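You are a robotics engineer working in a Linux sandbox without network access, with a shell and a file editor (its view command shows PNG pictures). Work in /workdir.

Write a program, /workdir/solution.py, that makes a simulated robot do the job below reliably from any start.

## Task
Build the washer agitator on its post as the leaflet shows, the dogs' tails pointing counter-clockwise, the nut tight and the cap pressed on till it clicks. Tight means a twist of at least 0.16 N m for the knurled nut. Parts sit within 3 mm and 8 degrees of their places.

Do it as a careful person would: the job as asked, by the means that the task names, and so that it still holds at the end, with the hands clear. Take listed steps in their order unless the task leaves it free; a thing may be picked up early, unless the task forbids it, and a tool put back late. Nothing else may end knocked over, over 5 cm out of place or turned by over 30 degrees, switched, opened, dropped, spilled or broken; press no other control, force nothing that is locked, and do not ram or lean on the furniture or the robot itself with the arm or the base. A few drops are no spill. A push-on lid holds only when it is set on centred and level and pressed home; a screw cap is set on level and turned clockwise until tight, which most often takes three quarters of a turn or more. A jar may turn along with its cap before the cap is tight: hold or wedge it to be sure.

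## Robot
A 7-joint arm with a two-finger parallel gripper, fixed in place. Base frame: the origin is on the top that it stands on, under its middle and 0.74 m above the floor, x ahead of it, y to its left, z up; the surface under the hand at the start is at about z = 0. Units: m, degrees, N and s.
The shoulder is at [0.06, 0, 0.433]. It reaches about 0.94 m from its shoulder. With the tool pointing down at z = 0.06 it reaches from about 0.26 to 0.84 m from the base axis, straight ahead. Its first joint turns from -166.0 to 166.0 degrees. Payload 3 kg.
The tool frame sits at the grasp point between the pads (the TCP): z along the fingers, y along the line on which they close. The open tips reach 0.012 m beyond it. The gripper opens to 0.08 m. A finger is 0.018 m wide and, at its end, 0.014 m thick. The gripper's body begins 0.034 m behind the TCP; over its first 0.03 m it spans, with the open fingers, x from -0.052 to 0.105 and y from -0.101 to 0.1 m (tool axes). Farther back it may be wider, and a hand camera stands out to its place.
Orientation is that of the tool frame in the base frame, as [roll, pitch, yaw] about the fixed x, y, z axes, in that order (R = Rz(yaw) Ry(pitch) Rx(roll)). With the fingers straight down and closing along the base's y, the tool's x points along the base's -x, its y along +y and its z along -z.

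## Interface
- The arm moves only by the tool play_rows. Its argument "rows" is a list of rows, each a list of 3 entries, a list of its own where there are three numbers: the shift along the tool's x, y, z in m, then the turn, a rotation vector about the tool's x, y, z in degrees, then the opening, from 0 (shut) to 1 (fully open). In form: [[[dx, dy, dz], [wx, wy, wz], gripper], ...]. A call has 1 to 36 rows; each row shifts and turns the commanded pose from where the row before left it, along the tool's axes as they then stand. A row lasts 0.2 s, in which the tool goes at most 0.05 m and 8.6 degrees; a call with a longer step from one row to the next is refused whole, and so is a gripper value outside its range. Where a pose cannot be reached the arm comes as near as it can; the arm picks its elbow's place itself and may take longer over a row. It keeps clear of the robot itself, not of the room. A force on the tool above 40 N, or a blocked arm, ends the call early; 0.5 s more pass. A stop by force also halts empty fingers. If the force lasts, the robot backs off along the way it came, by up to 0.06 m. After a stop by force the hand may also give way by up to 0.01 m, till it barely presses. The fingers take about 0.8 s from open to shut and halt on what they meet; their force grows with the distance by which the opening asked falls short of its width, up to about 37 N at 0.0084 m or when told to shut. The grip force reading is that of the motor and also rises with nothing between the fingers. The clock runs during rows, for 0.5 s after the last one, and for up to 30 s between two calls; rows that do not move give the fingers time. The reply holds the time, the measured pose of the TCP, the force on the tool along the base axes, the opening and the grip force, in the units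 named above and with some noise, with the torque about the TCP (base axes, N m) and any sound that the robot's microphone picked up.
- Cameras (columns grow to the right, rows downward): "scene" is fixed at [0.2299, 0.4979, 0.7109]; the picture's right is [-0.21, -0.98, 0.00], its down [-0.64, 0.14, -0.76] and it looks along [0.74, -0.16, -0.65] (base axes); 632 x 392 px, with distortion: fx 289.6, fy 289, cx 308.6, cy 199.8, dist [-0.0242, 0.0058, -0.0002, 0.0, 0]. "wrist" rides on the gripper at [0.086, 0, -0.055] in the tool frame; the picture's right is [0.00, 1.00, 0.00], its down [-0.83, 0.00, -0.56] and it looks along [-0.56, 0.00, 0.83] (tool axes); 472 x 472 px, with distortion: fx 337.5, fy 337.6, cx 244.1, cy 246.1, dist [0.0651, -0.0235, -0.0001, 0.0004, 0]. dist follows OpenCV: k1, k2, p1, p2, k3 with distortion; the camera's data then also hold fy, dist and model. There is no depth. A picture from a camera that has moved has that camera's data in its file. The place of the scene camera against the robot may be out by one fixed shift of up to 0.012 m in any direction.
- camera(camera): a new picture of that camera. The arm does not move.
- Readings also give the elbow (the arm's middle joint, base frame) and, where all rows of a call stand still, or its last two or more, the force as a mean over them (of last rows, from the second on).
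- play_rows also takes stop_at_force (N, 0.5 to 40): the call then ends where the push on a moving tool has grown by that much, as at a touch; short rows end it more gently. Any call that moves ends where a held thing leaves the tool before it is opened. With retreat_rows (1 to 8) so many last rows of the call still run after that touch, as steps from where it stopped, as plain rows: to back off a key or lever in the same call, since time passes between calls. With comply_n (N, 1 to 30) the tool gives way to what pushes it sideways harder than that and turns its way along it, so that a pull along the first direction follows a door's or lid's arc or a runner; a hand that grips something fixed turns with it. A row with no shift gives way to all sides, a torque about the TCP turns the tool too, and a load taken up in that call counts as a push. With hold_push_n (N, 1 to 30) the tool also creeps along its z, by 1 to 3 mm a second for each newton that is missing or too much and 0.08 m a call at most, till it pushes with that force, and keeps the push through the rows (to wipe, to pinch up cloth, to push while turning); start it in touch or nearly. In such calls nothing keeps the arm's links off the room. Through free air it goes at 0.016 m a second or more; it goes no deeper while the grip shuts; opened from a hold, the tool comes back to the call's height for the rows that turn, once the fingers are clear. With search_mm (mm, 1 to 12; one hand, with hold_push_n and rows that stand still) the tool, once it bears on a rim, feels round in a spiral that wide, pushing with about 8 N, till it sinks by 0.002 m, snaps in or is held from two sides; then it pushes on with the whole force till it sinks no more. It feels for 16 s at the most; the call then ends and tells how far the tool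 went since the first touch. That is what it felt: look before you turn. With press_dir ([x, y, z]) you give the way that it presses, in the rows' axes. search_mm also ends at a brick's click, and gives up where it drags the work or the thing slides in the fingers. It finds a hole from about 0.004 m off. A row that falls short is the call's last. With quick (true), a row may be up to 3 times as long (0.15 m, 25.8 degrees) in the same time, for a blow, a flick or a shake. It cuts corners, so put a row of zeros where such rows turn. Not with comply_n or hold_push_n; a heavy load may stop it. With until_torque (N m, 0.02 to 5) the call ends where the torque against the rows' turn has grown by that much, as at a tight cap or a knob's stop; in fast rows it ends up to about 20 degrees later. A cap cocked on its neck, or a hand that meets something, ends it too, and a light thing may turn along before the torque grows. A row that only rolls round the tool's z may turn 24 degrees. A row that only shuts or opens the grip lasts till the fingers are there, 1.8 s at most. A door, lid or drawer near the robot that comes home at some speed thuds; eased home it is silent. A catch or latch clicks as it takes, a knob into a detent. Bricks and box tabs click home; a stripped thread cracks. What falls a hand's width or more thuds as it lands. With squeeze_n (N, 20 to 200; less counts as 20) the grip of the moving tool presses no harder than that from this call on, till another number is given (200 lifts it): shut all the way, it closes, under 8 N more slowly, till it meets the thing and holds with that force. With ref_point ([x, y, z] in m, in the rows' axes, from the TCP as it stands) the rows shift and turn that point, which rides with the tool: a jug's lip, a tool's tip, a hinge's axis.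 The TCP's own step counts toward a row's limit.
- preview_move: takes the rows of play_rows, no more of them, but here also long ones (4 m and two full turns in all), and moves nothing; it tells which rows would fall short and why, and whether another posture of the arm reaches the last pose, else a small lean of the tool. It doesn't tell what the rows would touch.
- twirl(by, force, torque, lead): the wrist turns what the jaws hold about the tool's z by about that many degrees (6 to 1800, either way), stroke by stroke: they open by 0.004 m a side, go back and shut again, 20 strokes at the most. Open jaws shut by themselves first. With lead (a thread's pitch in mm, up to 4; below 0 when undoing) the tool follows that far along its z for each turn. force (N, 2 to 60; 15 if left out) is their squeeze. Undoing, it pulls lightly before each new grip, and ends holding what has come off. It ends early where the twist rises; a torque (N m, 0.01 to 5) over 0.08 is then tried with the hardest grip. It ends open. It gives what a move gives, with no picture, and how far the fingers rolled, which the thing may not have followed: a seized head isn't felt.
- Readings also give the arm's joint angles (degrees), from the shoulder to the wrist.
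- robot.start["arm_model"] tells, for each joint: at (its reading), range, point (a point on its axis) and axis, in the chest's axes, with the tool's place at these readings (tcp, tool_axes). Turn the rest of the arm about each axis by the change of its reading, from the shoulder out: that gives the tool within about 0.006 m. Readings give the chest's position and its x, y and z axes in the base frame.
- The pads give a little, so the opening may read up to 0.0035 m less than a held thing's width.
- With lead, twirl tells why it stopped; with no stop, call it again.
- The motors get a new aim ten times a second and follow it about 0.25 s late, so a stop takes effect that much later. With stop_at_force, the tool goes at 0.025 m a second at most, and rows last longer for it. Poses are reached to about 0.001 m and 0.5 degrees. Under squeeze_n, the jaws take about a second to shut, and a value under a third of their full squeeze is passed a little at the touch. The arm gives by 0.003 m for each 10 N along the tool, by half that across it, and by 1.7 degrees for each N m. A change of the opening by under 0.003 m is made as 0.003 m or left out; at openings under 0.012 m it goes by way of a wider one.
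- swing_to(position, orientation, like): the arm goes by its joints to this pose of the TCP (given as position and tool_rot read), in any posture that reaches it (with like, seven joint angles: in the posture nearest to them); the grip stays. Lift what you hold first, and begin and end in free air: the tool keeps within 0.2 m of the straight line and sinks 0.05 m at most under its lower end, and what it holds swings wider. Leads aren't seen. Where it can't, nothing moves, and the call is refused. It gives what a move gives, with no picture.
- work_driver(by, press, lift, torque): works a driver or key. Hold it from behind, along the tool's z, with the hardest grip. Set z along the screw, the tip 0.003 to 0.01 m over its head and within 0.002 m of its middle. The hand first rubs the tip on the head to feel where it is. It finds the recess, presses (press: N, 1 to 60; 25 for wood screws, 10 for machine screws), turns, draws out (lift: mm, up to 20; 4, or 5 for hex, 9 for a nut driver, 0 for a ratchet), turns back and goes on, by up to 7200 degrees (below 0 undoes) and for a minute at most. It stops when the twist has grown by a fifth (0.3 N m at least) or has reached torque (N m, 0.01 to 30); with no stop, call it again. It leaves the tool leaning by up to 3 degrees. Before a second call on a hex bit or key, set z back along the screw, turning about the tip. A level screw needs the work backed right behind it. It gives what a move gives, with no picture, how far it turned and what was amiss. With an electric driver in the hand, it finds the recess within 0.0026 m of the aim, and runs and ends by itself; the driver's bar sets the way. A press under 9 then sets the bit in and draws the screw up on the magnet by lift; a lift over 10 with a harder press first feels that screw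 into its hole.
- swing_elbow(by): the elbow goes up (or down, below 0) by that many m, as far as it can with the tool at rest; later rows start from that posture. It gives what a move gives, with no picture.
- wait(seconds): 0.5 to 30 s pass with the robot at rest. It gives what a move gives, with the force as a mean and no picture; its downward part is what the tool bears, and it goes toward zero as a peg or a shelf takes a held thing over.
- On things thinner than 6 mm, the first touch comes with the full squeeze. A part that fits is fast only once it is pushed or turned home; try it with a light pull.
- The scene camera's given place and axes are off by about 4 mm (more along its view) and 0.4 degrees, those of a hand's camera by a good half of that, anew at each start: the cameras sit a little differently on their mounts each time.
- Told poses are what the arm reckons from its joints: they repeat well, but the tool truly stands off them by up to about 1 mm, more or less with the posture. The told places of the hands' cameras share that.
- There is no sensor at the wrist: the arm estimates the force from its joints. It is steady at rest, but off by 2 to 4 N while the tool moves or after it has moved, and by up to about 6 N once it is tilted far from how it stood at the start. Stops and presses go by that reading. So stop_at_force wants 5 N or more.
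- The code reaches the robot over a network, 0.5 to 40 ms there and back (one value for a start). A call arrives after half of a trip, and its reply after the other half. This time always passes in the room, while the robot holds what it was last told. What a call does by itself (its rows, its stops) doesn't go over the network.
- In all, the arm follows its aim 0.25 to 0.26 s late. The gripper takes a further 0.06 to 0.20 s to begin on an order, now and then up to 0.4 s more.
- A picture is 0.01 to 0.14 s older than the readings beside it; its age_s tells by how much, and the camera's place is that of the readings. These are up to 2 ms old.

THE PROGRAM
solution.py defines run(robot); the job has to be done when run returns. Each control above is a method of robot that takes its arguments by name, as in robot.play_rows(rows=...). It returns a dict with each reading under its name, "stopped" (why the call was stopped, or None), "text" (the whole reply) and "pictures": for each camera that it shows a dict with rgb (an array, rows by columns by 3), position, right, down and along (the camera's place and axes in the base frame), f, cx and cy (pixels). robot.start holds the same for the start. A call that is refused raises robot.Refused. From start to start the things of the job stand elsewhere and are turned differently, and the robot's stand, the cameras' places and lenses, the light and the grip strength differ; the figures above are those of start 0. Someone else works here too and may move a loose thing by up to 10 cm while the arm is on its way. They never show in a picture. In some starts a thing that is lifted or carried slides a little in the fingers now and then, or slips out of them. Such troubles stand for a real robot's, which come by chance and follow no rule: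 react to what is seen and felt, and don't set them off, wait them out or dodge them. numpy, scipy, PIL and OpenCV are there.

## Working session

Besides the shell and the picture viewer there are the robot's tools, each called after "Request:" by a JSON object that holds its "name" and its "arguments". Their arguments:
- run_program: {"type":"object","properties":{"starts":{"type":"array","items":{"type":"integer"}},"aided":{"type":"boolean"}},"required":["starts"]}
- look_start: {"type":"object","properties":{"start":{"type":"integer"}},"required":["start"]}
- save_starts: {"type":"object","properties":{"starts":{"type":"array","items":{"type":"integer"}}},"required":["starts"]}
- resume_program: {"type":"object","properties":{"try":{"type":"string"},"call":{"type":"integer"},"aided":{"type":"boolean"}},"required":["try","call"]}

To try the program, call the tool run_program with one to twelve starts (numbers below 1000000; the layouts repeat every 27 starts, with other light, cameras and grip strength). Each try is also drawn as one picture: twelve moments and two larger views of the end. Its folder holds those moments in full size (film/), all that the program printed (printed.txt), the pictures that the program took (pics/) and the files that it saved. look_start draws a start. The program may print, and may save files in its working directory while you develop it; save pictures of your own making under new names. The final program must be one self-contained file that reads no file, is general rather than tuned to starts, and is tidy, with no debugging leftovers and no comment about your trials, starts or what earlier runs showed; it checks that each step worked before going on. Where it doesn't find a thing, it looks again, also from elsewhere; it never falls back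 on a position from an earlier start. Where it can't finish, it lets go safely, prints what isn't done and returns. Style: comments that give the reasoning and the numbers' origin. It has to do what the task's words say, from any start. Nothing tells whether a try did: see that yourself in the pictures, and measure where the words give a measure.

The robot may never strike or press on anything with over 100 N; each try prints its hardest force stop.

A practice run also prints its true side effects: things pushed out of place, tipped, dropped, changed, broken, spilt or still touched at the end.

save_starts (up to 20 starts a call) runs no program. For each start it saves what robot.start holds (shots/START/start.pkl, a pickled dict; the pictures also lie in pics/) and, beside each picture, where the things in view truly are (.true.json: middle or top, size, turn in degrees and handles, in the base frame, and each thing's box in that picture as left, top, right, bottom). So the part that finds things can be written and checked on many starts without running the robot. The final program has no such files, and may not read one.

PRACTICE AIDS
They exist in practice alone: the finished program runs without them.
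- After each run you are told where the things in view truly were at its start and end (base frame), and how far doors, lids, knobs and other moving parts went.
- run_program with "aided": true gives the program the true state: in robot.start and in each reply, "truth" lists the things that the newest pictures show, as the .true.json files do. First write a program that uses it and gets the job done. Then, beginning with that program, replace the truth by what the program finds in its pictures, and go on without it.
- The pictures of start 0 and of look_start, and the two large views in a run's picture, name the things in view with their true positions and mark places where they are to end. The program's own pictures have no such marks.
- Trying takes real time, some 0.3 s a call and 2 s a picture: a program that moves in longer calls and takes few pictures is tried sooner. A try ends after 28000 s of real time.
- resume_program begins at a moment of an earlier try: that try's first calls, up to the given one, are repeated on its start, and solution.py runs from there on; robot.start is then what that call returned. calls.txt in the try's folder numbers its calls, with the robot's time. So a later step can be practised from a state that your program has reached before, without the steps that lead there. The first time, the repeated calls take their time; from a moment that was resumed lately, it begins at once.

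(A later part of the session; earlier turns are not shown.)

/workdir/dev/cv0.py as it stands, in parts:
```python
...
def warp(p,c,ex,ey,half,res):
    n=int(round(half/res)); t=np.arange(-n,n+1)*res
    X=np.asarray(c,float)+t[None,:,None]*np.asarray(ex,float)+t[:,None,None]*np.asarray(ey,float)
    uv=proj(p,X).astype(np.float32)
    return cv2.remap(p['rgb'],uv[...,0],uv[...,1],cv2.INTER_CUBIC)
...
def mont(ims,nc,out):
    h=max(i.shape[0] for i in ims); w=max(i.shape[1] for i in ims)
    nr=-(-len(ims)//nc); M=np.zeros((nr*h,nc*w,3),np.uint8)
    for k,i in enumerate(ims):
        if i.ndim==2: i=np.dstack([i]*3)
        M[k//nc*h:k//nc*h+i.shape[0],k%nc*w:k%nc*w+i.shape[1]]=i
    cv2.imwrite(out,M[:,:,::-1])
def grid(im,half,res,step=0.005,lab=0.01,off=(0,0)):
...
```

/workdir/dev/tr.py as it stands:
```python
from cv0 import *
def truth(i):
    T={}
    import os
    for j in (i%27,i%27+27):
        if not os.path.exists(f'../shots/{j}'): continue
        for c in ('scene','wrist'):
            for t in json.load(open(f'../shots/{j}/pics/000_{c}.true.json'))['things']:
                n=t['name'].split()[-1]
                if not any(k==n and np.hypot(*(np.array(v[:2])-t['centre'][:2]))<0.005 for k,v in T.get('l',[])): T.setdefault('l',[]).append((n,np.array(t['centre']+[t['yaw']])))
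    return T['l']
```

```bash
mkdir -p /workdir/src; cd /workdir/src; cat > a_head.py <<'EOF'
"""Builds the washer agitator on its post, in the order of the leaflet:
bearing ring, ratchet cam, four dogs, dog keeper, spiral auger, knurled nut, cap.

The hand camera finds the base and the parts. Each part is looked at again just before it is
gripped, is measured in the hand together with the place it goes to, is lowered under a force
guard and is looked at once more after the hand has let go.

Lengths are in metres and angles in radians, unless a name or a comment says otherwise.
"""
from dataclasses import dataclass

import cv2
import numpy as np
from scipy.spatial.transform import Rotation

UP = np.array([0.0, 0.0, 1.0])
DEG = np.pi / 180


class Trouble(Exception):
    """Something did not go as planned; the message says what."""


# ---------------------------------------------------------------------------------------------
# Geometry
# ---------------------------------------------------------------------------------------------

def level(angle):
    """The level unit vector(s) at this angle from the base's x axis."""
    return np.stack([np.cos(angle), np.sin(angle), np.zeros_like(angle, dtype=float)], axis=-1)


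def bearing(vector):
    return np.arctan2(vector[1], vector[0])


def wrap(angle, period=2 * np.pi):
    return (angle + period / 2) % period - period / 2


def turn(rotation_vector):
    return Rotation.from_rotvec(rotation_vector).as_matrix()


def turn_vector(matrix):
    return Rotation.from_matrix(matrix).as_rotvec()


def level_distance(a, b):
    return np.hypot(a[0] - b[0], a[1] - b[1])


def ramp(value, low, high):
    """0 at low, 1 at high, straight in between."""
    return np.clip((value - low) / (high - low), 0, 1)


@dataclass
class Pose:
    """A place p and axes R (as columns). a * b chains poses; a(points) maps points."""
    p: np.ndarray
    R: np.ndarray

    @staticmethod
    def upright(place, yaw=0.0):
        return Pose(np.array(place, float), turn(UP * yaw))

    def __mul__(self, other):
        return Pose(self.p + self.R @ other.p, self.R @ other.R)

    def __call__(self, points):
        return np.asarray(points, float) @ self.R.T + self.p

    def inverse(self):
        return Pose(-self.R.T @ self.p, self.R.T)

    def shifted(self, by):
        return Pose(self.p + by, self.R)

    def raised(self, by):
        return self.shifted(UP * by)

    def at_height(self, z):
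        return self.raised(z - self.p[2])

    @property
    def yaw(self):
        return bearing(self.R[:, 0])

    @property
    def lean(self):
        """The angle between the pose's z axis and the vertical."""
        return np.arccos(np.clip(self.R[2, 2], -1, 1))


def hand_axes(heading, tilt):
    """Tool axes with the fingers closing level. The camera's side of the hand faces `heading`;
    `tilt` leans the hand away from that side, which lifts the camera over the work."""
    ahead = level(heading)
    x = np.cos(tilt) * ahead + np.sin(tilt) * UP
    z = np.sin(tilt) * ahead - np.cos(tilt) * UP
    return np.column_stack([x, np.cross(z, x), z])


def heading_and_tilt(axes):
    return bearing(np.cross(UP, axes[:, 1])), np.arcsin(np.clip(axes[2, 0], -1, 1))

EOF
cat > c_picture.py <<'EOF'

# ---------------------------------------------------------------------------------------------
# Pictures, and the coarse search for things on the table
# ---------------------------------------------------------------------------------------------

class Picture:
    """One picture with its lens and its camera's pose (x right, y down, z along the view)."""

    def __init__(self, data, mount=None, told_mount=None, opening=None):
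        self.rgb = np.asarray(data["rgb"], np.float32)
        self.focal = np.array([data["f"], data.get("fy", data["f"])], float)
        self.middle = np.array([data["cx"], data["cy"]], float)
        self.dist = np.array(data.get("dist", np.zeros(5)), float)
        axes = turn(turn_vector(np.column_stack([data["right"], data["down"], data["along"]])))
        self.camera = Pose(np.array(data["position"], float), axes)
        self.usable = np.ones(self.rgb.shape[:2], np.float32)
        self.tool = None
        self._classes = None
        if mount is not None:
            # The camera's told pose has more digits than the tool's, so the tool's comes from it.
            self.tool = self.camera * told_mount.inverse()
            self.camera = self.tool * mount
            self.hide_fingers(opening)

    def project(self, points, camera=None):
        """Pixels of points in the base frame. What is behind or far beside the view lands outside."""
        camera = camera or self.camera
        seen = (points - camera.p) @ camera.R
        depth = np.maximum(seen[..., 2], 1e-6)
        x, y = np.clip(seen[..., 0] / depth, -1.5, 1.5), np.clip(seen[..., 1] / depth, -1.5, 1.5)
        k1, k2, p1, p2, k3 = self.dist
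        r2 = x * x + y * y
        scale = 1 + r2 * (k1 + r2 * (k2 + r2 * k3))
        u = x * scale + 2 * p1 * x * y + p2 * (r2 + 2 * x * x)
        v = y * scale + p1 * (r2 + 2 * y * y) + 2 * p2 * x * y
        return np.stack([u, v], axis=-1) * self.focal + self.middle

    def sample(self, image, points):
        """The values of a picture-sized image at a 2-D array of points; 0 outside the picture."""
        pixels = self.project(points).astype(np.float32)
        return cv2.remap(image, pixels[..., 0], pixels[..., 1], cv2.INTER_LINEAR)

    def hide(self, corners, margin=2):
        """Marks the outline of a convex body as unusable."""
        hull = cv2.convexHull(np.round(self.project(corners)).astype(np.int32))
        cv2.fillConvexPoly(self.usable, hull, 0)
        cv2.polylines(self.usable, [hull], True, 0, 2 * margin + 1)

    def hide_fingers(self, opening):
        for side in (-1, 1):
            for block in FINGER_BLOCKS:
                corners = [(x, side * (opening / 2 + y), z)
                           for half, inner, outer, z in block for x in (-half, half) for y in (inner, outer)]
                self.hide(self.tool(corners))

    @property
    def classes(self):
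        """Soft masks by colour. They use log ratios against the table's own colour, so that neither
        shade nor the camera's warm or cool cast changes them much."""
        if self._classes is None:
            red, green, blue = cv2.split(np.log(cv2.GaussianBlur(self.rgb, (0, 0), 0.7) + 8))
            greenness, warmth, light = green - (red + blue) / 2, red - blue, (red + green + blue) / 3
            # The table's greenness is about 0.13; grey, white and blue parts stay under 0.05.
            likely = (greenness > 0.07) & (greenness < 0.25) & (warmth > -0.05) & (warmth < 0.5) & (light > 3.5)
            if likely.sum() < 500:
                likely[:] = True
            warmer, lighter = warmth - np.median(warmth[likely]), light - np.median(light[likely])
            is_green = ramp(greenness, 0.035, 0.075)
            is_blue = ramp(-warmer, 0.15, 0.3) * ramp(blue - green, -0.08, 0.0)
            is_yellow = ramp(warmer, 0.15, 0.35) * ramp(greenness, 0.08, 0.14) * ramp(lighter, -0.6, -0.3)
            is_table = is_green * (1 - is_blue) * (1 - is_yellow) * (1 - ramp(lighter, 0.45, 0.65) * ramp(red - green, -0.03, 0))
            other = (1 - is_table) * (1 - is_blue)
            black = ramp(-lighter, 0.9, 1.4)
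            self._classes = {
                "table": is_table * (1 - black), "blue": is_blue, "yellow": is_yellow,
                "white": other * ramp(lighter, 0.0, 0.25),
                "dark": np.maximum(other * ramp(-lighter, -0.25, 0.0), black * (1 - is_blue)),
            }
            self._classes["not blue"] = 1 - is_blue
            self._classes["not white"] = 1 - self._classes["white"]
            self._classes["not table"] = 1 - self._classes["table"]
        return self._classes


# A finger as two blocks, each given by two sections (half width in x, inner and outer y from the
# pad's face, z), in the tool frame: the padded tip, and the shank that slants out to the body.
FINGER_BLOCKS = (((0.0095, 0.0, 0.015, 0.0125), (0.0095, 0.0, 0.015, -0.010)),
                 ((0.0095, 0.006, 0.017, -0.006), (0.011, 0.010, 0.028, -0.034)))

# How each round thing looks from above: rings (class, inner radius, outer radius, height, weight)
# about its axis. Its score is the product of the rings' shares, each to the power of its weight.
LOOKS = {
    "base": (("white", 0.0, 0.045, 0.050, 1), ("not table", 0.065, 0.082, 0.004, 2), ("table", 0.125, 0.150, 0.0, 1)),
    "auger": (("white", 0.008, 0.042, 0.065, 2), ("not table", 0.0, 0.045, 0.060, 2), ("table", 0.072, 0.085, 0.035, 1)),
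    "cam": (("blue", 0.012, 0.027, 0.004, 1), ("blue", 0.031, 0.037, 0.004, 2), ("not blue", 0.044, 0.052, 0.004, 2),
            ("table", 0.046, 0.056, 0.0, 0.5)),
    "cap": (("blue", 0.0, 0.025, 0.025, 2), ("not blue", 0.035, 0.042, 0.016, 2), ("table", 0.042, 0.052, 0.010, 0.5)),
    "keeper": (("white", 0.020, 0.035, 0.003, 2), ("not white", 0.0, 0.008, 0.015, 1), ("table", 0.043, 0.053, 0.0, 1)),
    "ring": (("dark", 0.014, 0.024, 0.010, 3), ("table", 0.033, 0.042, 0.005, 1)),
    "nut": (("dark", 0.006, 0.012, 0.016, 2), ("table", 0.022, 0.030, 0.010, 2)),
    "dog": (("yellow", 0.0, 0.006, 0.010, 1), ("table", 0.020, 0.028, 0.005, 1.5)),
}


def score_map(pictures, looks, middle, half, cell):
    """The mean score, over the pictures that show it, of each place in a square on the table."""
    steps = np.arange(-round(half / cell), round(half / cell) + 1) * cell
    places = np.dstack(np.meshgrid(middle[0] + steps, middle[1] + steps) + (np.zeros((len(steps),) * 2),))
    total, weight = np.zeros(places.shape[:2]), np.zeros(places.shape[:2])
    for picture in pictures:
        score, shown = 1.0, 1.0
        for name, inner, outer, height, power in looks:
            size = np.arange(-np.ceil(outer / cell), np.ceil(outer / cell) + 1) * cell
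            radius = np.hypot(*np.meshgrid(size, size))
            kernel = ((radius >= inner) & (radius <= outer)).astype(np.float32)
            points = places + UP * height
            usable, matching = (cv2.filter2D(picture.sample(image, points), -1, kernel / kernel.sum(),
                                             borderType=cv2.BORDER_CONSTANT)
                                for image in (picture.usable, picture.usable * picture.classes[name]))
            score = score * np.clip(matching / np.maximum(usable, 1e-3), 0, 1) ** power
            shown = shown * ramp(usable, 0.5, 0.9)
        # Near and steep views count most.
        offset = picture.camera.p - places
        quality = shown * (offset[..., 2] / np.sum(offset ** 2, axis=-1)) ** 2
        total += quality * score
        weight += quality
    return places, total / (weight + 0.05)


def best_places(places, score, count, apart):
    """Up to `count` (score, place) peaks that lie at least `apart` from each other."""
    score, peaks = score.copy(), []
    for _ in range(count):
        best = np.unravel_index(np.argmax(score), score.shape)
        distance = np.linalg.norm(places - places[best], axis=-1)
        top = (distance < apart / 2) * np.maximum(score - 0.8 * score[best], 0)
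        if top.sum() <= 0:
            break
        peaks.append((float(score[best]), np.tensordot(top, places, 2) / top.sum()))
        score[distance < apart] = 0
    return peaks

EOF
cd ../dev; cat > mod.py <<'EOF'
import glob,os
src=''.join(open(f).read() for f in sorted(glob.glob('/workdir/src/[a-y]_*.py')))
exec(compile(src,'all','exec'),globals())
import pickle,json
from cv0 import mont, loadpic, grid
from tr import truth
np.set_printoptions(precision=4,suppress=True,linewidth=170)
def told(p,R,pic):
    return Pose(np.array(p),R).inverse()*Picture(pic).camera
def loadp(f,opening=0.08):
    d=pickle.load(open(f,'rb')); m=told(d['p'],d['R'],d['pic']); return Picture(d['pic'],m,m,opening)
def startpics(i):
    s=pickle.load(open(f'/workdir/shots/{i}/start.pkl','rb'))
    m=told(s['position'],Rotation.from_euler('xyz',s['tool_rot'],degrees=True).as_matrix(),s['pictures']['wrist'])
    return Picture(s['pictures']['scene']),Picture(s['pictures']['wrist'],m,m,0.08)
EOF
cat > t1.py <<'EOF'
from mod import *
ims=[]
for i in range(40):
    sc,w=startpics(i)
    pl,s=score_map([sc,w],LOOKS['base'],[0.4,0],0.8,0.005)
    r=np.hypot(pl[...,0]-.06,pl[...,1]); s*=(r>0.2)&(r<0.8)&(pl[...,0]>-0.1)
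    pk=best_places(pl,s,2,0.1)
    print(i,[(round(a,2),b[:2].round(3).tolist()) for a,b in pk])
    u,v=sc.project(pk[0][1]).astype(int); im=cv2.copyMakeBorder(sc.rgb.astype(np.uint8),60,60,60,60,0); ims.append(im[v:v+120,u:u+120])
mont(ims,10,'../tmp/m.png')
EOF
python3 t1.py
```

```text
0 [(0.73, [0.538, 0.129]), (0.43, [0.72, -0.221])]
1 [(0.52, [0.539, 0.026]), (0.35, [0.541, -0.313])]
2 [(0.71, [0.487, 0.238]), (0.2, [-0.003, -0.201])]
3 [(0.78, [0.429, 0.264]), (0.46, [0.728, 0.037])]
4 [(0.77, [0.537, 0.031]), (0.29, [0.435, -0.315])]
5 [(0.87, [0.509, -0.284]), (0.46, [0.491, 0.043])]
6 [(0.79, [0.432, -0.32]), (0.44, [0.192, -0.435])]
7 [(0.6, [0.492, -0.025]), (0.4, [-0.026, -0.398])]
8 [(0.82, [0.224, 0.411]), (0.42, [0.535, 0.297])]
9 [(0.88, [0.54, 0.026]), (0.55, [0.74, -0.283])]
10 [(0.73, [0.437, -0.262]), (0.28, [0.05, 0.216])]
11 [(0.52, [0.487, 0.128]), (0.34, [0.509, -0.172])]
12 [(0.76, [0.441, 0.033]), (0.22, [0.605, -0.274])]
13 [(0.8, [0.484, -0.024]), (0.43, [0.539, -0.324])]
14 [(0.75, [0.496, 0.027]), (0.52, [0.54, -0.325])]
15 [(0.77, [0.44, 0.132]), (0.39, [0.446, -0.198])]
16 [(0.33, [0.295, -0.325]), (0.32, [0.433, 0.026])]
17 [(0.76, [0.483, 0.137]), (0.35, [0.666, -0.172])]
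18 [(0.87, [0.495, 0.03]), (0.35, [0.472, -0.319])]
19 [(0.75, [0.497, 0.128]), (0.43, [0.596, -0.238])]
20 [(0.6, [0.555, 0.03]), (0.45, [0.663, -0.29])]
21 [(0.79, [0.442, 0.078]), (0.43, [0.572, -0.256])]
22 [(0.73, [0.433, 0.266]), (0.34, [0.644, 0.055])]
23 [(0.87, [0.286, 0.469]), (0.39, [0.503, 0.24])]
24 [(0.66, [0.491, 0.031]), (0.39, [0.686, -0.272])]
25 [(0.87, [0.478, 0.088]), (0.42, [0.389, -0.251])]
26 [(0.86, [0.543, 0.131]), (0.39, [0.519, -0.208])]
27 [(0.68, [0.546, 0.122]), (0.36, [0.731, -0.214])]
28 [(0.67, [0.528, 0.018]), (0.27, [0.034, 0.476])]
29 [(0.68, [0.49, 0.234]), (0.25, [0.039, -0.21])]
30 [(0.78, [0.431, 0.264]), (0.45, [0.714, 0.041])]
31 [(0.76, [0.541, 0.034]), (0.33, [0.71, -0.266])]
32 [(0.84, [0.512, -0.287]), (0.48, [0.48, 0.04])]
33 [(0.76, [0.444, -0.325]), (0.51, [0.163, -0.441])]
34 [(0.66, [0.485, -0.009]), (0.38, [0.039, -0.208])]
35 [(0.79, [0.211, 0.413]), (0.46, [0.53, 0.29])]
36 [(0.88, [0.541, 0.031]), (0.47, [0.727, -0.276])]
37 [(0.57, [0.435, -0.262]), (0.34, [0.288, -0.568])]
38 [(0.68, [0.491, 0.136]), (0.35, [0.636, -0.152])]
39 [(0.83, [0.441, 0.026]), (0.34, [0.748, -0.366])]
```

```bash
cd /workdir/src; cat > d_fit.py <<'EOF'

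# ---------------------------------------------------------------------------------------------
# Exact poses: a model's edges are laid on the edges in the picture
# ---------------------------------------------------------------------------------------------

@dataclass
class Edges:
    """Points on a body's edges with the way that each edge runs. A point with a `facing` is the
    foot of a wall and shows only from that side."""
    points: np.ndarray
    along: np.ndarray
    facing: np.ndarray

    def __add__(self, other):
        return Edges(*(np.vstack(pair) for pair in zip(vars(self).values(), vars(other).values())))

    def __getitem__(self, which):
        return Edges(self.points[which], self.along[which], self.facing[which])

    def placed(self, pose):
        return Edges(pose(self.points), self.along @ pose.R.T, self.facing @ pose.R.T)

    def fourfold(self):
        return sum((self.placed(Pose.upright([0, 0, 0], k * 90 * DEG)) for k in (1, 2, 3)), self)


def circle(radius, z, count, foot=False, span=(0, 360)):
    angles = (span[0] + (np.arange(count) + 0.5) / count * (span[1] - span[0])) * DEG
    return Edges(level(angles) * radius + UP * z, level(angles + 90 * DEG), level(angles) * foot)


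def lines(corners, z, count, foot=False):
    """The straight edges through these corners (counter-clockwise), `count` points on each."""
    corners = np.array([[x, y, z] for x, y in corners])
    share = np.linspace(0.15, 0.85, count)[:, None]
    points = np.vstack([a + share * (b - a) for a, b in zip(corners, corners[1:])])
    along = np.repeat(np.diff(corners, axis=0), count, axis=0)
    along /= np.linalg.norm(along, axis=1)[:, None]
    return Edges(points, along, np.cross(along, UP) * foot)


def in_sight(picture, pose, edges, blockers):
    """Which edge points the camera can see. Blockers are upright cylinders (pose, radius, from z, to z)."""
    points = pose(edges.points)
    to_camera = picture.camera.p - points
    to_camera /= np.linalg.norm(to_camera, axis=1)[:, None]
    shown = ~edges.facing.any(axis=1) | (np.sum(edges.facing @ pose.R.T * to_camera, axis=1) > 0.1)
    shown &= picture.sample(picture.usable, points[None])[0] > 0.99
    for frame, radius, low, high in blockers:
        start, way = frame.inverse()(points), to_camera @ frame.R
        enter, leave = (np.maximum((z - start[:, 2]) / np.maximum(way[:, 2], 1e-3), 0.0) for z in (low, high))
        nearest = -np.sum(start[:, :2] * way[:, :2], axis=1) / np.maximum(np.sum(way[:, :2] ** 2, axis=1), 1e-9)
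        miss = np.linalg.norm(start[:, :2] + np.clip(nearest, enter, leave)[:, None] * way[:, :2], axis=1)
        shown &= (miss > radius) | (leave < 0.001)
    return shown


def pixels_and_normals(picture, pose, edges, camera=None):
    pixels = picture.project(pose(edges.points), camera)
    way = picture.project(pose(edges.points + 1e-4 * edges.along), camera) - pixels
    way /= np.maximum(np.linalg.norm(way, axis=1), 1e-9)[:, None]
    return pixels, np.column_stack([way[:, 1], -way[:, 0]])


def contrast_across(picture, pixels, normals):
    """How fast the colour changes along the normals, for a 2-D array of pixels."""
    pixels = pixels.astype(np.float32)
    right, down = (cv2.remap(image, pixels[..., 0], pixels[..., 1], cv2.INTER_CUBIC) for image in picture.gradients)
    return np.linalg.norm(right * normals[..., :1] + down * normals[..., 1:], axis=-1)


def nearest_edges(picture, pixels, normals, reach):
    """For each pixel, the offset along its normal to the best edge within `reach` pixels, and a weight."""
    offsets = np.arange(-reach - 0.5, reach + 0.6, 0.5)
    contrast = contrast_across(picture, pixels[:, None] + offsets[None, :, None] * normals[:, None], normals[:, None])
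    before, here, after = contrast[:, :-2], contrast[:, 1:-1], contrast[:, 2:]
    merit = ((here >= before) & (here > after)) * np.sqrt(here) * np.exp(-0.5 * (offsets[1:-1] / (0.7 * reach)) ** 2)
    rows, best = np.arange(len(pixels)), np.argmax(merit, axis=1)
    before, here, after = before[rows, best], here[rows, best], after[rows, best]
    fine = 0.25 * (before - after) / np.minimum(before - 2 * here + after, -1e-6)
    return offsets[1:-1][best] + np.clip(fine, -0.5, 0.5), (merit[rows, best] > 0) * ramp(here, *EDGE_CONTRAST)


# Colour change per pixel at which an edge begins to count and counts fully; grain stays below it.
EDGE_CONTRAST = (0.06, 0.22)


def fit_edges(pictures, edges, blockers, poses_for, sigmas, reaches=(5, 3, 2, 2)):
    """Finds the numbers x for which poses_for(x), a (camera, body) pose for each picture, lays the
    edges best. x is expected within `sigmas` of zero. Gives x and the share of edges that match."""
    sigmas = np.asarray(sigmas, float)
    x = np.zeros(len(sigmas))
    for reach in reaches:
        found = []
        for picture, (camera, pose) in zip(pictures, poses_for(x)):
            shown = edges[in_sight(picture, pose, edges, blockers(pose))]
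            if len(shown.points) < 8:
                return x, 0.0
            pixels, normals = pixels_and_normals(picture, pose, shown, camera)
            offsets, weights = nearest_edges(picture, pixels, normals, reach)
            found.append((shown.points, pixels + offsets[:, None] * normals, normals, weights))
        weights = np.concatenate([item[3] for item in found])

        def misses(values):
            return np.concatenate([np.sum((picture.project(pose(points), camera) - targets) * normals, axis=1)
                                   for picture, (camera, pose), (points, targets, normals, _)
                                   in zip(pictures, poses_for(values), found)])

        for _ in range(4):
            miss = misses(x)
            slopes = np.column_stack([(misses(x + step) - miss) / 1e-2 for step in np.diag(sigmas) * 1e-2])
            trust = weights / (1 + (miss / (0.25 * reach)) ** 2) ** 2
            x = x - sigmas * np.linalg.solve(slopes.T @ (slopes * trust[:, None]) + np.eye(len(x)),
                                             slopes.T @ (trust * miss) + x / sigmas)
    return x, float(np.mean((np.abs(misses(x)) < 1.0) * ramp(weights, 0, 0.3)))


def best_guess(picture, edges, blockers, guesses):
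    """Of many nearby poses, the one whose edges lie on the most contrast."""
    scores = np.zeros(len(guesses))
    places, axes = np.array([g.p for g in guesses]), np.array([g.R for g in guesses])
    middle = guesses[len(guesses) // 2]
    shown = edges[in_sight(picture, middle, edges, blockers(middle))]
    if len(shown.points) < 8:
        return middle
    for first in range(0, len(guesses), 2000):
        part = slice(first, first + 2000)
        pixels, ahead = (picture.project(np.einsum("gij,nj->gni", axes[part], points) + places[part, None])
                         for points in (shown.points, shown.points + 1e-4 * shown.along))
        normals = (ahead - pixels)[..., ::-1] * [1, -1]
        normals /= np.maximum(np.linalg.norm(normals, axis=-1, keepdims=True), 1e-9)
        scores[part] = np.sum(np.tanh(contrast_across(picture, pixels, normals) / 0.4), axis=1)
    return guesses[int(np.argmax(scores))]

EOF
python3 - <<'EOF'
s=open('/workdir/src/c_picture.py').read()
s=s.replace("        self._classes = None\n","")
s=s.replace('''    @property
    def classes(self):''','''    @cached_property
    def gradients(self):
        """The change per pixel, rightward and downward, of the colours on a nearly logarithmic scale."""
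        image = 2 * np.log(cv2.GaussianBlur(self.rgb, (0, 0), 0.7) + 60)
        return [cv2.Scharr(image, -1, *axis, scale=1 / 32) for axis in ((1, 0), (0, 1))]

    @cached_property
    def classes(self):''')
a=s.index("        if self._classes is None:\n"); b=s.index("        return self._classes\n")
body=s[a:b].split('\n')[1:]
body='\n'.join(l[4:] if l.startswith('    ') else l for l in body).replace('self._classes','classes')
s=s[:a]+body+"        return classes\n"+s[b+len("        return self._classes\n"):]
open('/workdir/src/c_picture.py','w').write(s)
s=open('/workdir/src/a_head.py').read()
s=s.replace("from dataclasses import dataclass\n","from dataclasses import dataclass\nfrom functools import cached_property\n")
open('/workdir/src/a_head.py','w').write(s)
EOF
cd ../dev; cat >> mod.py <<'EOF'
def overlay(picture,pose,edges,blockers,half=None,zoom=2,reach=2):
    sh=edges[in_sight(picture,pose,edges,blockers)]
    px,n=pixels_and_normals(picture,pose,sh); off,w=nearest_edges(picture,px,n,reach)
    im=cv2.resize(picture.rgb.astype(np.uint8),None,fx=zoom,fy=zoom,interpolation=cv2.INTER_CUBIC)
    for p,o,ww in zip(px,off,w):
        c=(0,255,0) if (abs(o)<1 and ww>0.1) else (255,0,0)
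        cv2.circle(im,tuple(np.round(((p+0.5)*zoom-0.5)*4).astype(int).tolist()),4,c,-1,cv2.LINE_AA,2)
    if half:
        u,v=((px.max(0)+px.min(0))/2*zoom).astype(int) if len(px) else (236*zoom,236*zoom); h=int(half*zoom)
        im=cv2.copyMakeBorder(im,h,h,h,h,0)[v:v+2*h,u:u+2*h]
    return im
EOF
cat > t2.py <<'EOF'
from mod import *
from cv0 import warp
D='../runs/005_start1/'
ims=[]
for f,c,zc in (('post4',(0.5397,0.030),0.03),('post3',(0.5397,0.030),0.03),('auger2',(0.378,0.007),0.045),('keeper2',(0.597,-0.145),0.01),('cap2',(0.38,0.219),0.015)):
    p=pickle.load(open(D+f+'.pkl','rb'))['pic']; ex=p['right']*[1,1,0]; ex/=np.linalg.norm(ex)
    if f.startswith('post'): ims.append(grid(warp(p,np.array([*c,zc])+ex*0.085,ex,[0,0,-1],0.045,0.00015),0.045,0.00015,off=(85,zc*1000)))
    else: h=0.06 if f[0]=='a' else 0.045; ims.append(grid(warp(p,np.array([*c,zc]),ex,[0,0,-1],h,h/300),h,h/300,off=(0,zc*1000)))
mont([ims[0],ims[2],ims[4]],3,'../tmp/m.png')
EOF
python3 t2.py
```

```text
(no output)
```

View /workdir/tmp/m.png

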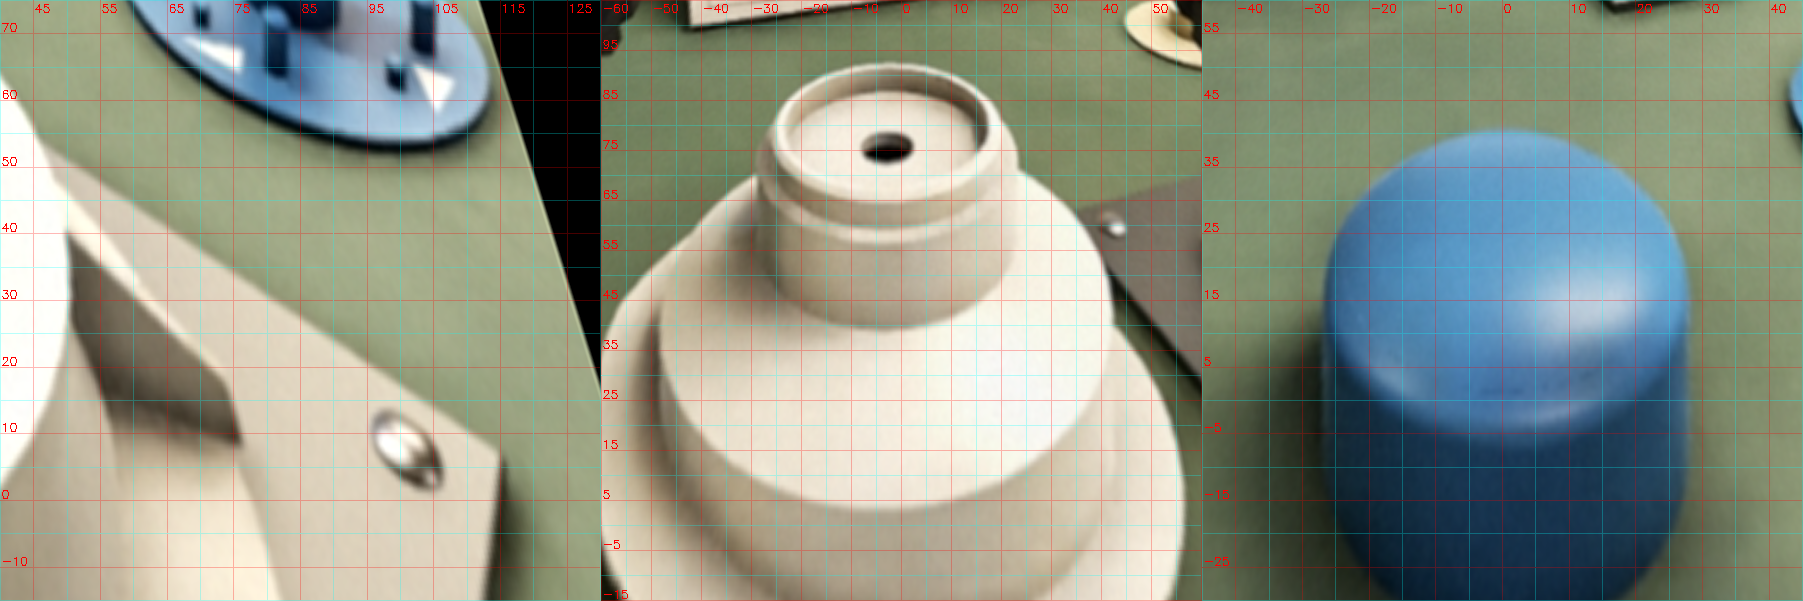

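```bash
cd /workdir/dev; cat > t3.py <<'EOF'
from mod import *
from scipy.optimize import least_squares
D='../runs/005_start1/'
def shape_fit(P,make,x0,sig,blk=lambda pose:[],reaches=(6,4,3,2,2)):
    x0=np.array(x0,float); sig=np.array(sig,float); x=x0.copy()
    for reach in reaches:
        F=[]; e,pose,cams=make(x)
        for p,c in zip(P,cams):
            m=in_sight(p,pose,e,blk(pose)); px,n=pixels_and_normals(p,pose,e[m],c); o,w=nearest_edges(p,px,n,reach); F.append((m,px+o[:,None]*n,n,np.sqrt(w)))
        def res(y):
            e,pose,cams=make(x0+y*sig)
            return np.concatenate([np.sum((p.project(pose(e.points[m]),c)-t)*n,1)*w for p,c,(m,t,n,w) in zip(P,cams,F)]+[y*0.3])
        r=least_squares(res,(x-x0)/sig,loss='cauchy',f_scale=0.2*reach); x=x0+r.x*sig
    print('med res',np.median(np.abs(r.fun)))
    return x
P=[loadp(D+f'post{k}.pkl') for k in range(6)]
def mk(x):
    h=x[9]
    e=lines([(h,-h),(h,h)],x[10],20).fourfold()+circle(x[11],x[12],72)+circle(x[13],x[14],72)
    d=Pose(x[:3],turn(x[3:6]))
    return e,Pose.upright([x[6],x[7],0],x[8]),[p.camera*d for p in P]
blk=lambda pose:[(pose,0.049,0,0.05),(pose,0.074,0,0.008),(pose,0.008,0,0.14)]
x=shape_fit(P,mk,[0]*6+[0.5397,0.030,0,0.085,0.003,0.075,0.008,0.05,0.05],[.002]*3+[.004]*3+[.002,.002,.02]+[.002]*6,blk); print(x*1000)
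d=Pose(x[:3],turn(x[3:6])); e,pose,cams=mk(x)
for p in P: p.camera=p.camera*d
ims=[overlay(P[k],pose,e,blk(pose),zoom=1.3) for k in (0,1,3)]
def part(name,ks,c,circs,blk=lambda pose:[]):
    Q=[loadp(D+f'{name}{k}.pkl') for k in ks]
    for p in Q: p.camera=p.camera*d
    def mk(x):
        es=[circle(x[2+2*i],x[3+2*i],60,foot=len(cc)>2) for i,cc in enumerate(circs)]
        return sum(es[1:],es[0]),Pose.upright([x[0],x[1],0]),[p.camera for p in Q]
    x=shape_fit(Q,mk,list(c)+[v for cc in circs for v in cc[:2]],[0.002]*(2+2*len(circs)),blk,(4,3,2,2)); print(name,(x*1000).round(2))
    e,pose,_=mk(x); ims.append(overlay(Q[1],pose,e,blk(pose),half=110,zoom=2))
part('cam',(0,1,2),(0.505,0.199),[(0.0385,0.004),(0.011,0.034)],lambda p:[(p,0.0105,0,0.033)])
part('keeper',(0,1,2),(0.597,-0.145),[(0.0375,0.003),(0.0175,0.015),(0.0116,0.015)],lambda p:[(p,0.017,0,0.014)])
part('ring',(1,2),(0.779,0.159),[(0.026,0.01),(0.012,0.01),(0.026,0,1)])
part('nut',(1,2),(0.696,0.0),[(0.013,0.02),(0.0063,0.02),(0.004,0.02),(0.013,0,1)])
part('cap',(0,1,2),(0.38,0.219),[(0.027,0.026),(0.027,0,1)])
part('auger',(0,1,2),(0.378,0.007),[(0.0049,0.074),(0.0195,0.082),(0.0215,0.082),(0.044,0.053),(0.0245,0.072)],lambda p:[(p,0.024,0.05,0.07)])
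mont(ims[:3],3,'../tmp/m.png'); mont(ims[3:],3,'../tmp/m2.png')
EOF
python3 t3.py
```

```text
med res 0.14046302399059307
[ -0.3909   1.2846  -6.196   -2.1506   0.1176  -0.5729 540.4575  29.6147  -2.3832  84.6972   5.0978  76.2487   9.7565  49.3354  50.5209]
med res 0.1750980481575506
cam [505.37 198.43  40.17   4.64  11.62  34.57]
med res 0.15986125447348382
keeper [ 596.78 -145.3    39.28    3.64   18.13   15.45   11.83   15.56]
med res 0.1510479709856717
ring [778.72 158.36  27.1    9.96  12.69   9.86  27.03   0.04]
med res 0.16241028943498007
nut [695.9    0.01  13.58  20.09   6.71  20.31   3.92  19.8   13.66   0.13]
med res 0.28260776465599247
cap [380.58 218.71  27.48  24.    27.73   0.29]
med res 0.007496827495972481
auger [377.45   5.68   4.29  73.39  20.02  80.8   21.8   81.43  44.23  51.94  24.17  74.28]
```

```bash
cd /workdir/dev; sed -i 's/x=shape_fit(P,mk,\[0\]\*6+\[0.5397,0.030,0,0.085,0.003,0.075,0.008,0.05,0.05\],\[.002\]\*3+/x=shape_fit(P,mk,[0,0,-0.0003,0,0,0]+[0.5397,0.030,0,0.084,0.003,0.075,0.008,0.049,0.05],[.002,.002,1e-6]+/' t3.py; python3 t3.py
```

```text
med res 0.15740286031764292
[ -0.4735   1.6763  -0.3     -1.3792   0.0144   1.0264 540.5614  29.559   -5.2622  81.8684   8.7011  73.7488  13.0851  47.629   52.6174]
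med res 0.27868470896194103
cam [505.64 198.29  38.65   5.31  11.16  34.08]
med res 0.21060172995247506
keeper [ 597.03 -145.44   37.61    4.12   17.37   15.41   11.31   15.52]
med res 0.23054182407033352
ring [778.76 158.28  25.88  10.2   12.12  10.16  25.71   0.52]
med res 0.27206263517520735
nut [695.91  -0.1   12.98  20.14   6.4   20.33   3.73  19.86  12.96   0.83]
med res 0.3342030913306843
cap [380.84 218.55  26.36  24.14  26.68   1.08]
med res 0.0772292028498347
auger [377.8    5.6    4.24  72.57  20.11  80.83  21.55  81.47  45.79  54.25  23.62  75.19]
```

View /workdir/tmp/m2.png

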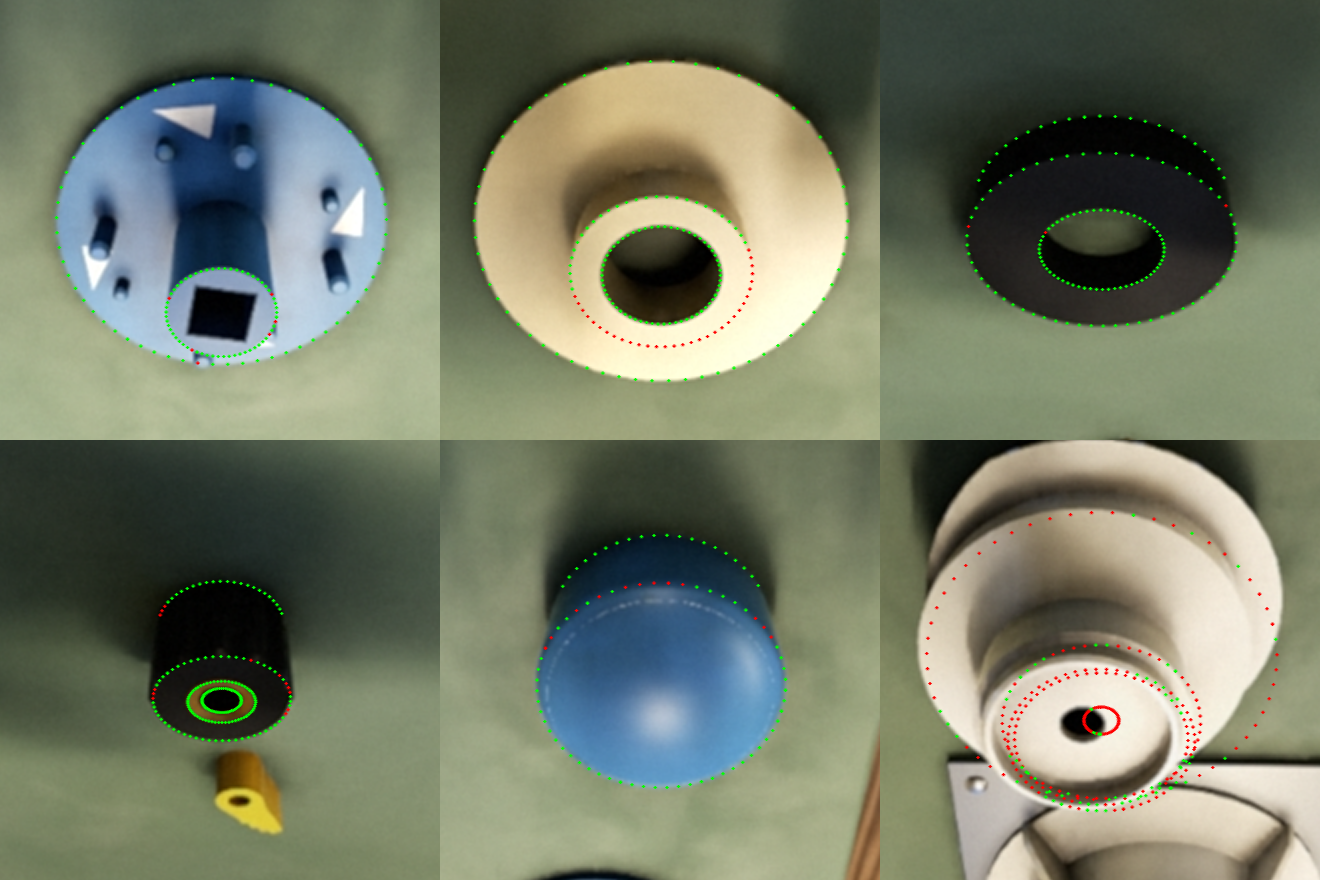

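```bash
cd /workdir/src; cat > b_arm.py <<'EOF'

# ---------------------------------------------------------------------------------------------
# The arm: its joints, the room that it needs, and its moves
# ---------------------------------------------------------------------------------------------

FULL_OPENING = 0.08


class Kinematics:
    """The arm's model from robot.start, for many postures at once."""

    def __init__(self, start):
        model, chest = start["arm_model"], np.array(start["chest position"], float)
        self.at = np.radians(model["at"])
        self.low, self.high = np.radians(model["range"]).T
        self.points = np.array(model["point"]) + chest
        self.axes = np.array(model["axis"]) / np.linalg.norm(model["axis"], axis=1)[:, None]
        self.tool = Pose(np.array(model["tcp"]) + chest, turn(turn_vector(np.transpose(model["tool_axes"]))))
        self.shoulder = self.points[0]

    def forward(self, joints):
        """The TCP's places and axes, and each joint's point and axis."""
        R, p = np.tile(np.eye(3), (len(joints), 1, 1)), np.zeros((len(joints), 3))
        points, axes = [], []
        for point, axis, angle in zip(self.points, self.axes, (joints - self.at).T):
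            points.append(p + R @ point)
            axes.append(R @ axis)
            R = R @ turn(angle[:, None] * axis)
            p = points[-1] - R @ point
        return p + R @ self.tool.p, R @ self.tool.R, np.stack(points, 1), np.stack(axes, 1)

    def azimuth(self, place):
        return bearing(place - self.shoulder)

    def radius(self, place):
        return level_distance(place, self.shoulder)

    def roll_for(self, pose):
        """About the last joint's angle for this pose; it is 0 with the camera toward the robot."""
        middle = (self.low[6] + self.high[6]) / 2
        return middle + wrap(self.azimuth(pose.p) + np.pi - heading_and_tilt(pose.R)[0] - middle)

    def solve(self, poses, seeds=None):
        """Elbow-up postures for these poses, and how far each stays from the joints' limits (-1 if none)."""
        places, axes = np.array([pose.p for pose in poses]), np.array([pose.R for pose in poses])
        if seeds is None:
            seeds = [[self.azimuth(pose.p), 20 * DEG, 0, 115 * DEG, 0, 45 * DEG, self.roll_for(pose)] for pose in poses]
        joints = np.array(seeds, float)
        freedom = np.array([1, 1, 0.15, 1, 1, 1, 1])  # the third joint swings the elbow down: spare it
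        for _ in range(40):
            p, R, points, directions = self.forward(joints)
            error = np.hstack([places - p, 0.3 * turn_vector(axes @ R.transpose(0, 2, 1))])
            slopes = np.concatenate([np.cross(directions, p[:, None] - points), 0.3 * directions], 2) * freedom[:, None]
            step = freedom * (slopes @ np.linalg.solve(slopes.transpose(0, 2, 1) @ slopes + 2e-5 * np.eye(6),
                                                       error[..., None]))[..., 0]
            step *= np.minimum(1, 0.3 / np.maximum(np.abs(step).max(axis=1, keepdims=True), 1e-9))
            joints = np.clip(joints + step, self.low, self.high)
        slack = np.minimum(joints - self.low, self.high - joints).min(axis=1)
        return joints, np.where(np.linalg.norm(error, axis=1) < 3e-4, slack, -1.0)


def hand_boxes(opening):
    """The hand as boxes (pose in the tool frame, half sizes), from its given spans and from side views."""
    def box(middle, half, pitch=0.0):
        return Pose(np.array(middle), turn([0, pitch * DEG, 0])), np.array(half)

    boxes = [box((0, 0, -0.067), (0.021, 0.102, 0.033)),  # body
             box((0, 0, -0.120), (0.042, 0.042, 0.035)),  # flange
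             box((-0.041, 0, -0.062), (0.012, 0.018, 0.020)),  # block on the side without the camera
             box((0.089, 0, -0.064), (0.016, 0.016, 0.012), -34),  # camera
             box((0.050, 0, -0.085), (0.030, 0.006, 0.006), -22)]  # its bracket
    for side in (-1, 1):
        boxes += [box((0, side * (opening / 2 + 0.007), 0.001), (0.009, 0.007, 0.011)),
                  box((0, side * (opening / 2 + 0.017), -0.022), (0.011, 0.011, 0.012))]
    return boxes


BOX_CORNERS = np.array([(x, y, z) for x in (-1, 1) for y in (-1, 1) for z in (-1, 1)])


def cylinder_points(radius, low, high, spacing=0.008):
    """Points on the wall and the top of an upright cylinder."""
    rings = [(radius, z) for z in np.linspace(low, high, 2 + int((high - low) / spacing))]
    rings += [(r, high) for r in np.arange(0, radius, spacing * 1.5)]
    return np.vstack([level(np.linspace(0, 2 * np.pi, 4 + int(2 * np.pi * r / spacing), endpoint=False)) * r + UP * z
                      for r, z in rings])


def sheet_points(corner, side_a, side_b, spacing):
    a, b = (np.linspace(0, 1, 2 + int(np.linalg.norm(side) / spacing))[:, None] * side for side in (side_a, side_b))
    return (np.asarray(corner) + a[:, None] + b[None]).reshape(-1, 3)


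class Room:
    """What the arm must keep clear of: named clouds of points, the table, and the wall behind it."""

    def __init__(self, kinematics):
        self.kinematics = kinematics
        self.wall = None  # a point on it and its normal, toward the robot
        # The robot's own stand, as the hand camera shows it: a plate over the table, and the first links.
        plate = [sheet_points((-0.20, -0.145, z), (0.355, 0, 0), (0, 0.36, 0), 0.018) for z in (0.07, 0.10)]
        self.clouds = {"stand": np.vstack(plate + [cylinder_points(0.08, 0.10, 0.40, 0.03) + kinematics.shoulder * [1, 1, 0]])}

    def clearance(self, poses, joints, opening, skip=(), load=None):
        """For each pose, the least distance of the hand, the forearm and the load from anything.
        The load is (pose in the tool frame, radius, height) and counts against the clouds only."""
        points = np.vstack([cloud for name, cloud in self.clouds.items() if name not in skip])
        boxes = hand_boxes(opening)
        # The fingers may come near the table; the rest of the hand may not.
        corners = np.vstack([frame(BOX_CORNERS * half) for frame, half in boxes[:5]])
        links = self.kinematics.forward(np.asarray(joints))[2]
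        result = []
        for pose, link in zip(poses, links):
            near = pose.inverse()(points[np.linalg.norm(points - pose([0, 0, -0.05]), axis=1) < 0.2])
            gaps = [0.1, pose(corners)[:, 2].min()]
            for frame, half in boxes:
                gaps.append(np.linalg.norm(np.maximum(np.abs(frame.inverse()(near)) - half, 0), axis=1).min(initial=1))
            if load is not None:
                frame, radius, height = load
                x, y, z = frame.inverse()(near).T
                gaps.append(np.hypot(np.maximum(np.hypot(x, y) - radius, 0),
                                     np.maximum(np.abs(z - height / 2) - height / 2, 0)).min(initial=1))
            # The wrist and the forearm as capsules, with the links' radii.
            back, wrist, elbow = pose([0, 0, -0.24]), link[5], link[3]
            for a, b, radius in ((pose([0, 0, -0.16]), back, 0.052), (link[6], wrist, 0.06), (wrist, elbow, 0.065)):
                share = np.clip((points - a) @ (b - a) / np.sum((b - a) ** 2), 0, 1)
                gaps.append(np.linalg.norm(points - a - share[:, None] * (b - a), axis=1).min() - radius)
            if self.wall is not None:
                point, normal = self.wall
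                gaps.append(((pose(corners) - point) @ normal).min())
                gaps.append(((np.array([back, wrist, elbow]) - point) @ normal).min() - 0.07)
            result.append(min(gaps))
        return np.array(result)


def between(a, b, step, angle):
    """Poses from just after a up to b, at most `step` and `angle` apart."""
    swing = turn_vector(b.R @ a.R.T)
    count = int(np.ceil(max(np.linalg.norm(b.p - a.p) / step, np.linalg.norm(swing) / angle, 1e-6)))
    return [Pose(a.p + (b.p - a.p) * k / count, turn(swing * k / count) @ a.R) for k in range(1, count + 1)]


class Arm:
    """The robot with its last readings. Rows count from the commanded pose, so that is kept as `aim`."""

    def __init__(self, robot):
        self.robot = robot
        self.kinematics = Kinematics(robot.start)
        self.room = Room(self.kinematics)
        self.read(robot.start)
        self.aim = self.pose
        self.asked_opening = FULL_OPENING
        self.load = None
        self.told_mount = self.kinematics.tool.inverse() * Picture(robot.start["pictures"]["wrist"]).camera
        self.mount = self.told_mount

    def read(self, reply):
        self.reply = reply
        self.pose = Pose(np.array(reply["position"], float),
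                         Rotation.from_euler("xyz", reply["tool_rot"], degrees=True).as_matrix())
        self.joints = np.radians(reply["joint angles"])
        self.opening = reply["opening"]
        self.force = np.array(reply["wrist_force"], float)
        return reply

    def look(self):
        return Picture(self.robot.camera(camera="wrist")["pictures"]["wrist"], self.mount, self.told_mount, self.opening)

    def play(self, poses, **options):
        """One row for each pose. Gives the reason for a stop, or None."""
        for first in range(0, len(poses), 36):
            rows = []
            for pose in poses[first:first + 36]:
                step = self.aim.inverse() * pose
                rows.append([step.p.tolist(), np.degrees(turn_vector(step.R)).tolist(), self.asked_opening / FULL_OPENING])
                self.aim = pose
            stopped = self.read(self.robot.play_rows(rows=rows, **options))["stopped"]
            if stopped or "hold_push_n" in options:
                self.aim = self.pose
            if stopped:
                return stopped
        return None

    def move(self, *goals, step=0.03, **options):
        """Straight moves through free air, ending at rest."""
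        poses = [self.aim]
        for goal in goals:
            poses += between(poses[-1], goal, step, 7 * DEG)
        stopped = self.play(poses[1:] + poses[-1:] * 2, **options)
        off = self.aim.inverse() * self.pose
        if stopped or np.linalg.norm(off.p) > 0.004 or np.linalg.norm(turn_vector(off.R)) > 2 * DEG:
            self.aim = self.pose
            raise Trouble(f"a move was cut short ({stopped or 'out of reach'})")

    def set_opening(self, opening):
        self.asked_opening = opening
        self.play([self.aim])

    def route(self, goal, goal_joints, opening, skip):
        """The lowest way to the goal that is in reach and keeps clear of everything, or None."""
        kin, start = self.kinematics, self.aim
        (first_heading, first_tilt), (last_heading, last_tilt) = heading_and_tilt(start.R), heading_and_tilt(goal.R)
        # The heading goes round the way that the last joint can go.
        expected = kin.azimuth(goal.p) - kin.azimuth(start.p) - (goal_joints[6] - self.joints[6])
        swing = expected + wrap(last_heading - first_heading - expected)

        def roomy(pose):
            """The same pose at a distance from the robot where the wrist can turn all round."""
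            radius = kin.radius(pose.p)
            return pose.shifted(level(kin.azimuth(pose.p)) * (np.clip(radius, 0.42, 0.62) - radius))

        lowest = min(start.p[2], goal.p[2])
        for height in [lowest] + [z for z in (0.10, 0.14, 0.18, 0.22, 0.27, 0.33, 0.40) if z > lowest]:
            for detour in (False, True):
                a, b = (pose.at_height(max(height, pose.p[2])) for pose in (start, goal))
                before, after = ([a, roomy(a)], [roomy(b), b]) if detour else ([a], [b])
                count = int(np.ceil(max(abs(swing) + abs(last_tilt - first_tilt), 1e-6) / (15 * DEG)))
                across = [Pose(before[-1].p + share * (after[0].p - before[-1].p),
                               hand_axes(first_heading + share * swing, first_tilt + share * (last_tilt - first_tilt)))
                          for share in np.arange(1, count) / count]
                corners = before + across + after + [goal]
                poses, seeds = [start], [self.joints]
                shares = [0] * len(before) + list(np.arange(1, count) / count) + [1] * (len(after) + 1)
                for corner, share in zip(corners, shares):
                    leg = between(poses[-1], corner, 0.02, 8 * DEG)
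                    poses += leg
                    seeds += [self.joints + share * (goal_joints - self.joints)] * len(leg)
                joints, slack = kin.solve(poses, seeds)
                if slack[1:].min() < 0.5 * DEG or np.abs(np.diff(joints[1:], axis=0)).max(initial=0) > 35 * DEG:
                    continue
                gaps = self.room.clearance(poses, joints, opening, skip, self.load)
                # Either end may lie nearer to something than the way between should.
                travelled = np.cumsum([0] + [np.linalg.norm(q.p - p.p) for p, q in zip(poses, poses[1:])])
                wanted = np.minimum(gaps[0] - 0.004 + 0.1 * travelled, gaps[-1] - 0.004 + 0.1 * (travelled[-1] - travelled))
                if np.all(gaps >= np.minimum(wanted, 0.02)):
                    return corners
        return None

    def travel(self, goal, skip=()):
        joints, slack = self.kinematics.solve([goal])
        opening = max(self.opening, self.asked_opening)
        corners = self.route(goal, joints[0], opening, skip) if slack[0] > 0 else None
        if corners is None:
            raise Trouble("there is no clear way for the arm")
        self.move(*corners, step=0.045 if self.load is None else 0.03)

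EOF
cd ../dev; cat > build.sh <<'EOF'
#!/bin/bash
# usage: build.sh [extra files] -> solution.py
cd /workdir; cat src/[a-y]_*.py "$@" > solution.py; python3 -m py_compile solution.py && wc -l solution.py
EOF
chmod +x build.sh
cat > e7.py <<'EOF'
import pickle
np.set_printoptions(precision=4,suppress=True,linewidth=170)
def run(robot):
    a=Arm(robot); print(a.told_mount)
    B=np.array([0.540,0.030,0])
    a.room.clouds['post']=cylinder_points(0.01,0,0.14)+B
    k=0
    for hd,tilt,off,z in [(180,35,(0,0),0.18),(180,35,(0,0),0.35),(180,35,(0.08,0.06),0.2),(180,35,(0.08,-0.06),0.2),(90,35,(0,0),0.18),(0,35,(0,0),0.18),(0,35,(0,0),0.33),(0,35,(-0.06,0.06),0.2),(270,35,(0,0),0.18),(270,0,(0,-0.05),0.18),(180,0,(-0.05,0),0.18),(180,0,(-0.06,0),0.1),(180,0,(-0.15,0.0),0.3),(90,0,(0,0.08),0.1),(0,0,(0.08,0),0.1)]:
        g=Pose(B+[off[0],off[1],z],hand_axes(hd*DEG,tilt*DEG))
        try: a.travel(g)
        except Trouble as e: print(e)
        print(np.degrees(a.joints).round(),np.degrees(a.kinematics.solve([g])[0][0]).round(),((a.pose.p-g.p)*1000).round(1),a.reply['t'])
        p=a.look(); pickle.dump(dict(pic=robot.camera(camera='wrist')['pictures']['wrist'],p=p.tool.p,R=p.tool.R),open(f'b{k}.pkl','wb')); k+=1
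EOF
sed -i 's/p=a.look(); pickle.dump(dict(pic=robot.camera(camera=.wrist.)\[.pictures.\]\[.wrist.\],p=p.tool.p,R=p.tool.R)/d=robot.camera(camera="wrist")["pictures"]["wrist"]; p=Picture(d,a.mount,a.told_mount,0.08); pickle.dump(dict(pic=d,p=p.tool.p,R=p.tool.R)/' e7.py; ./build.sh dev/e7.py
```

```text
647 solution.py
```

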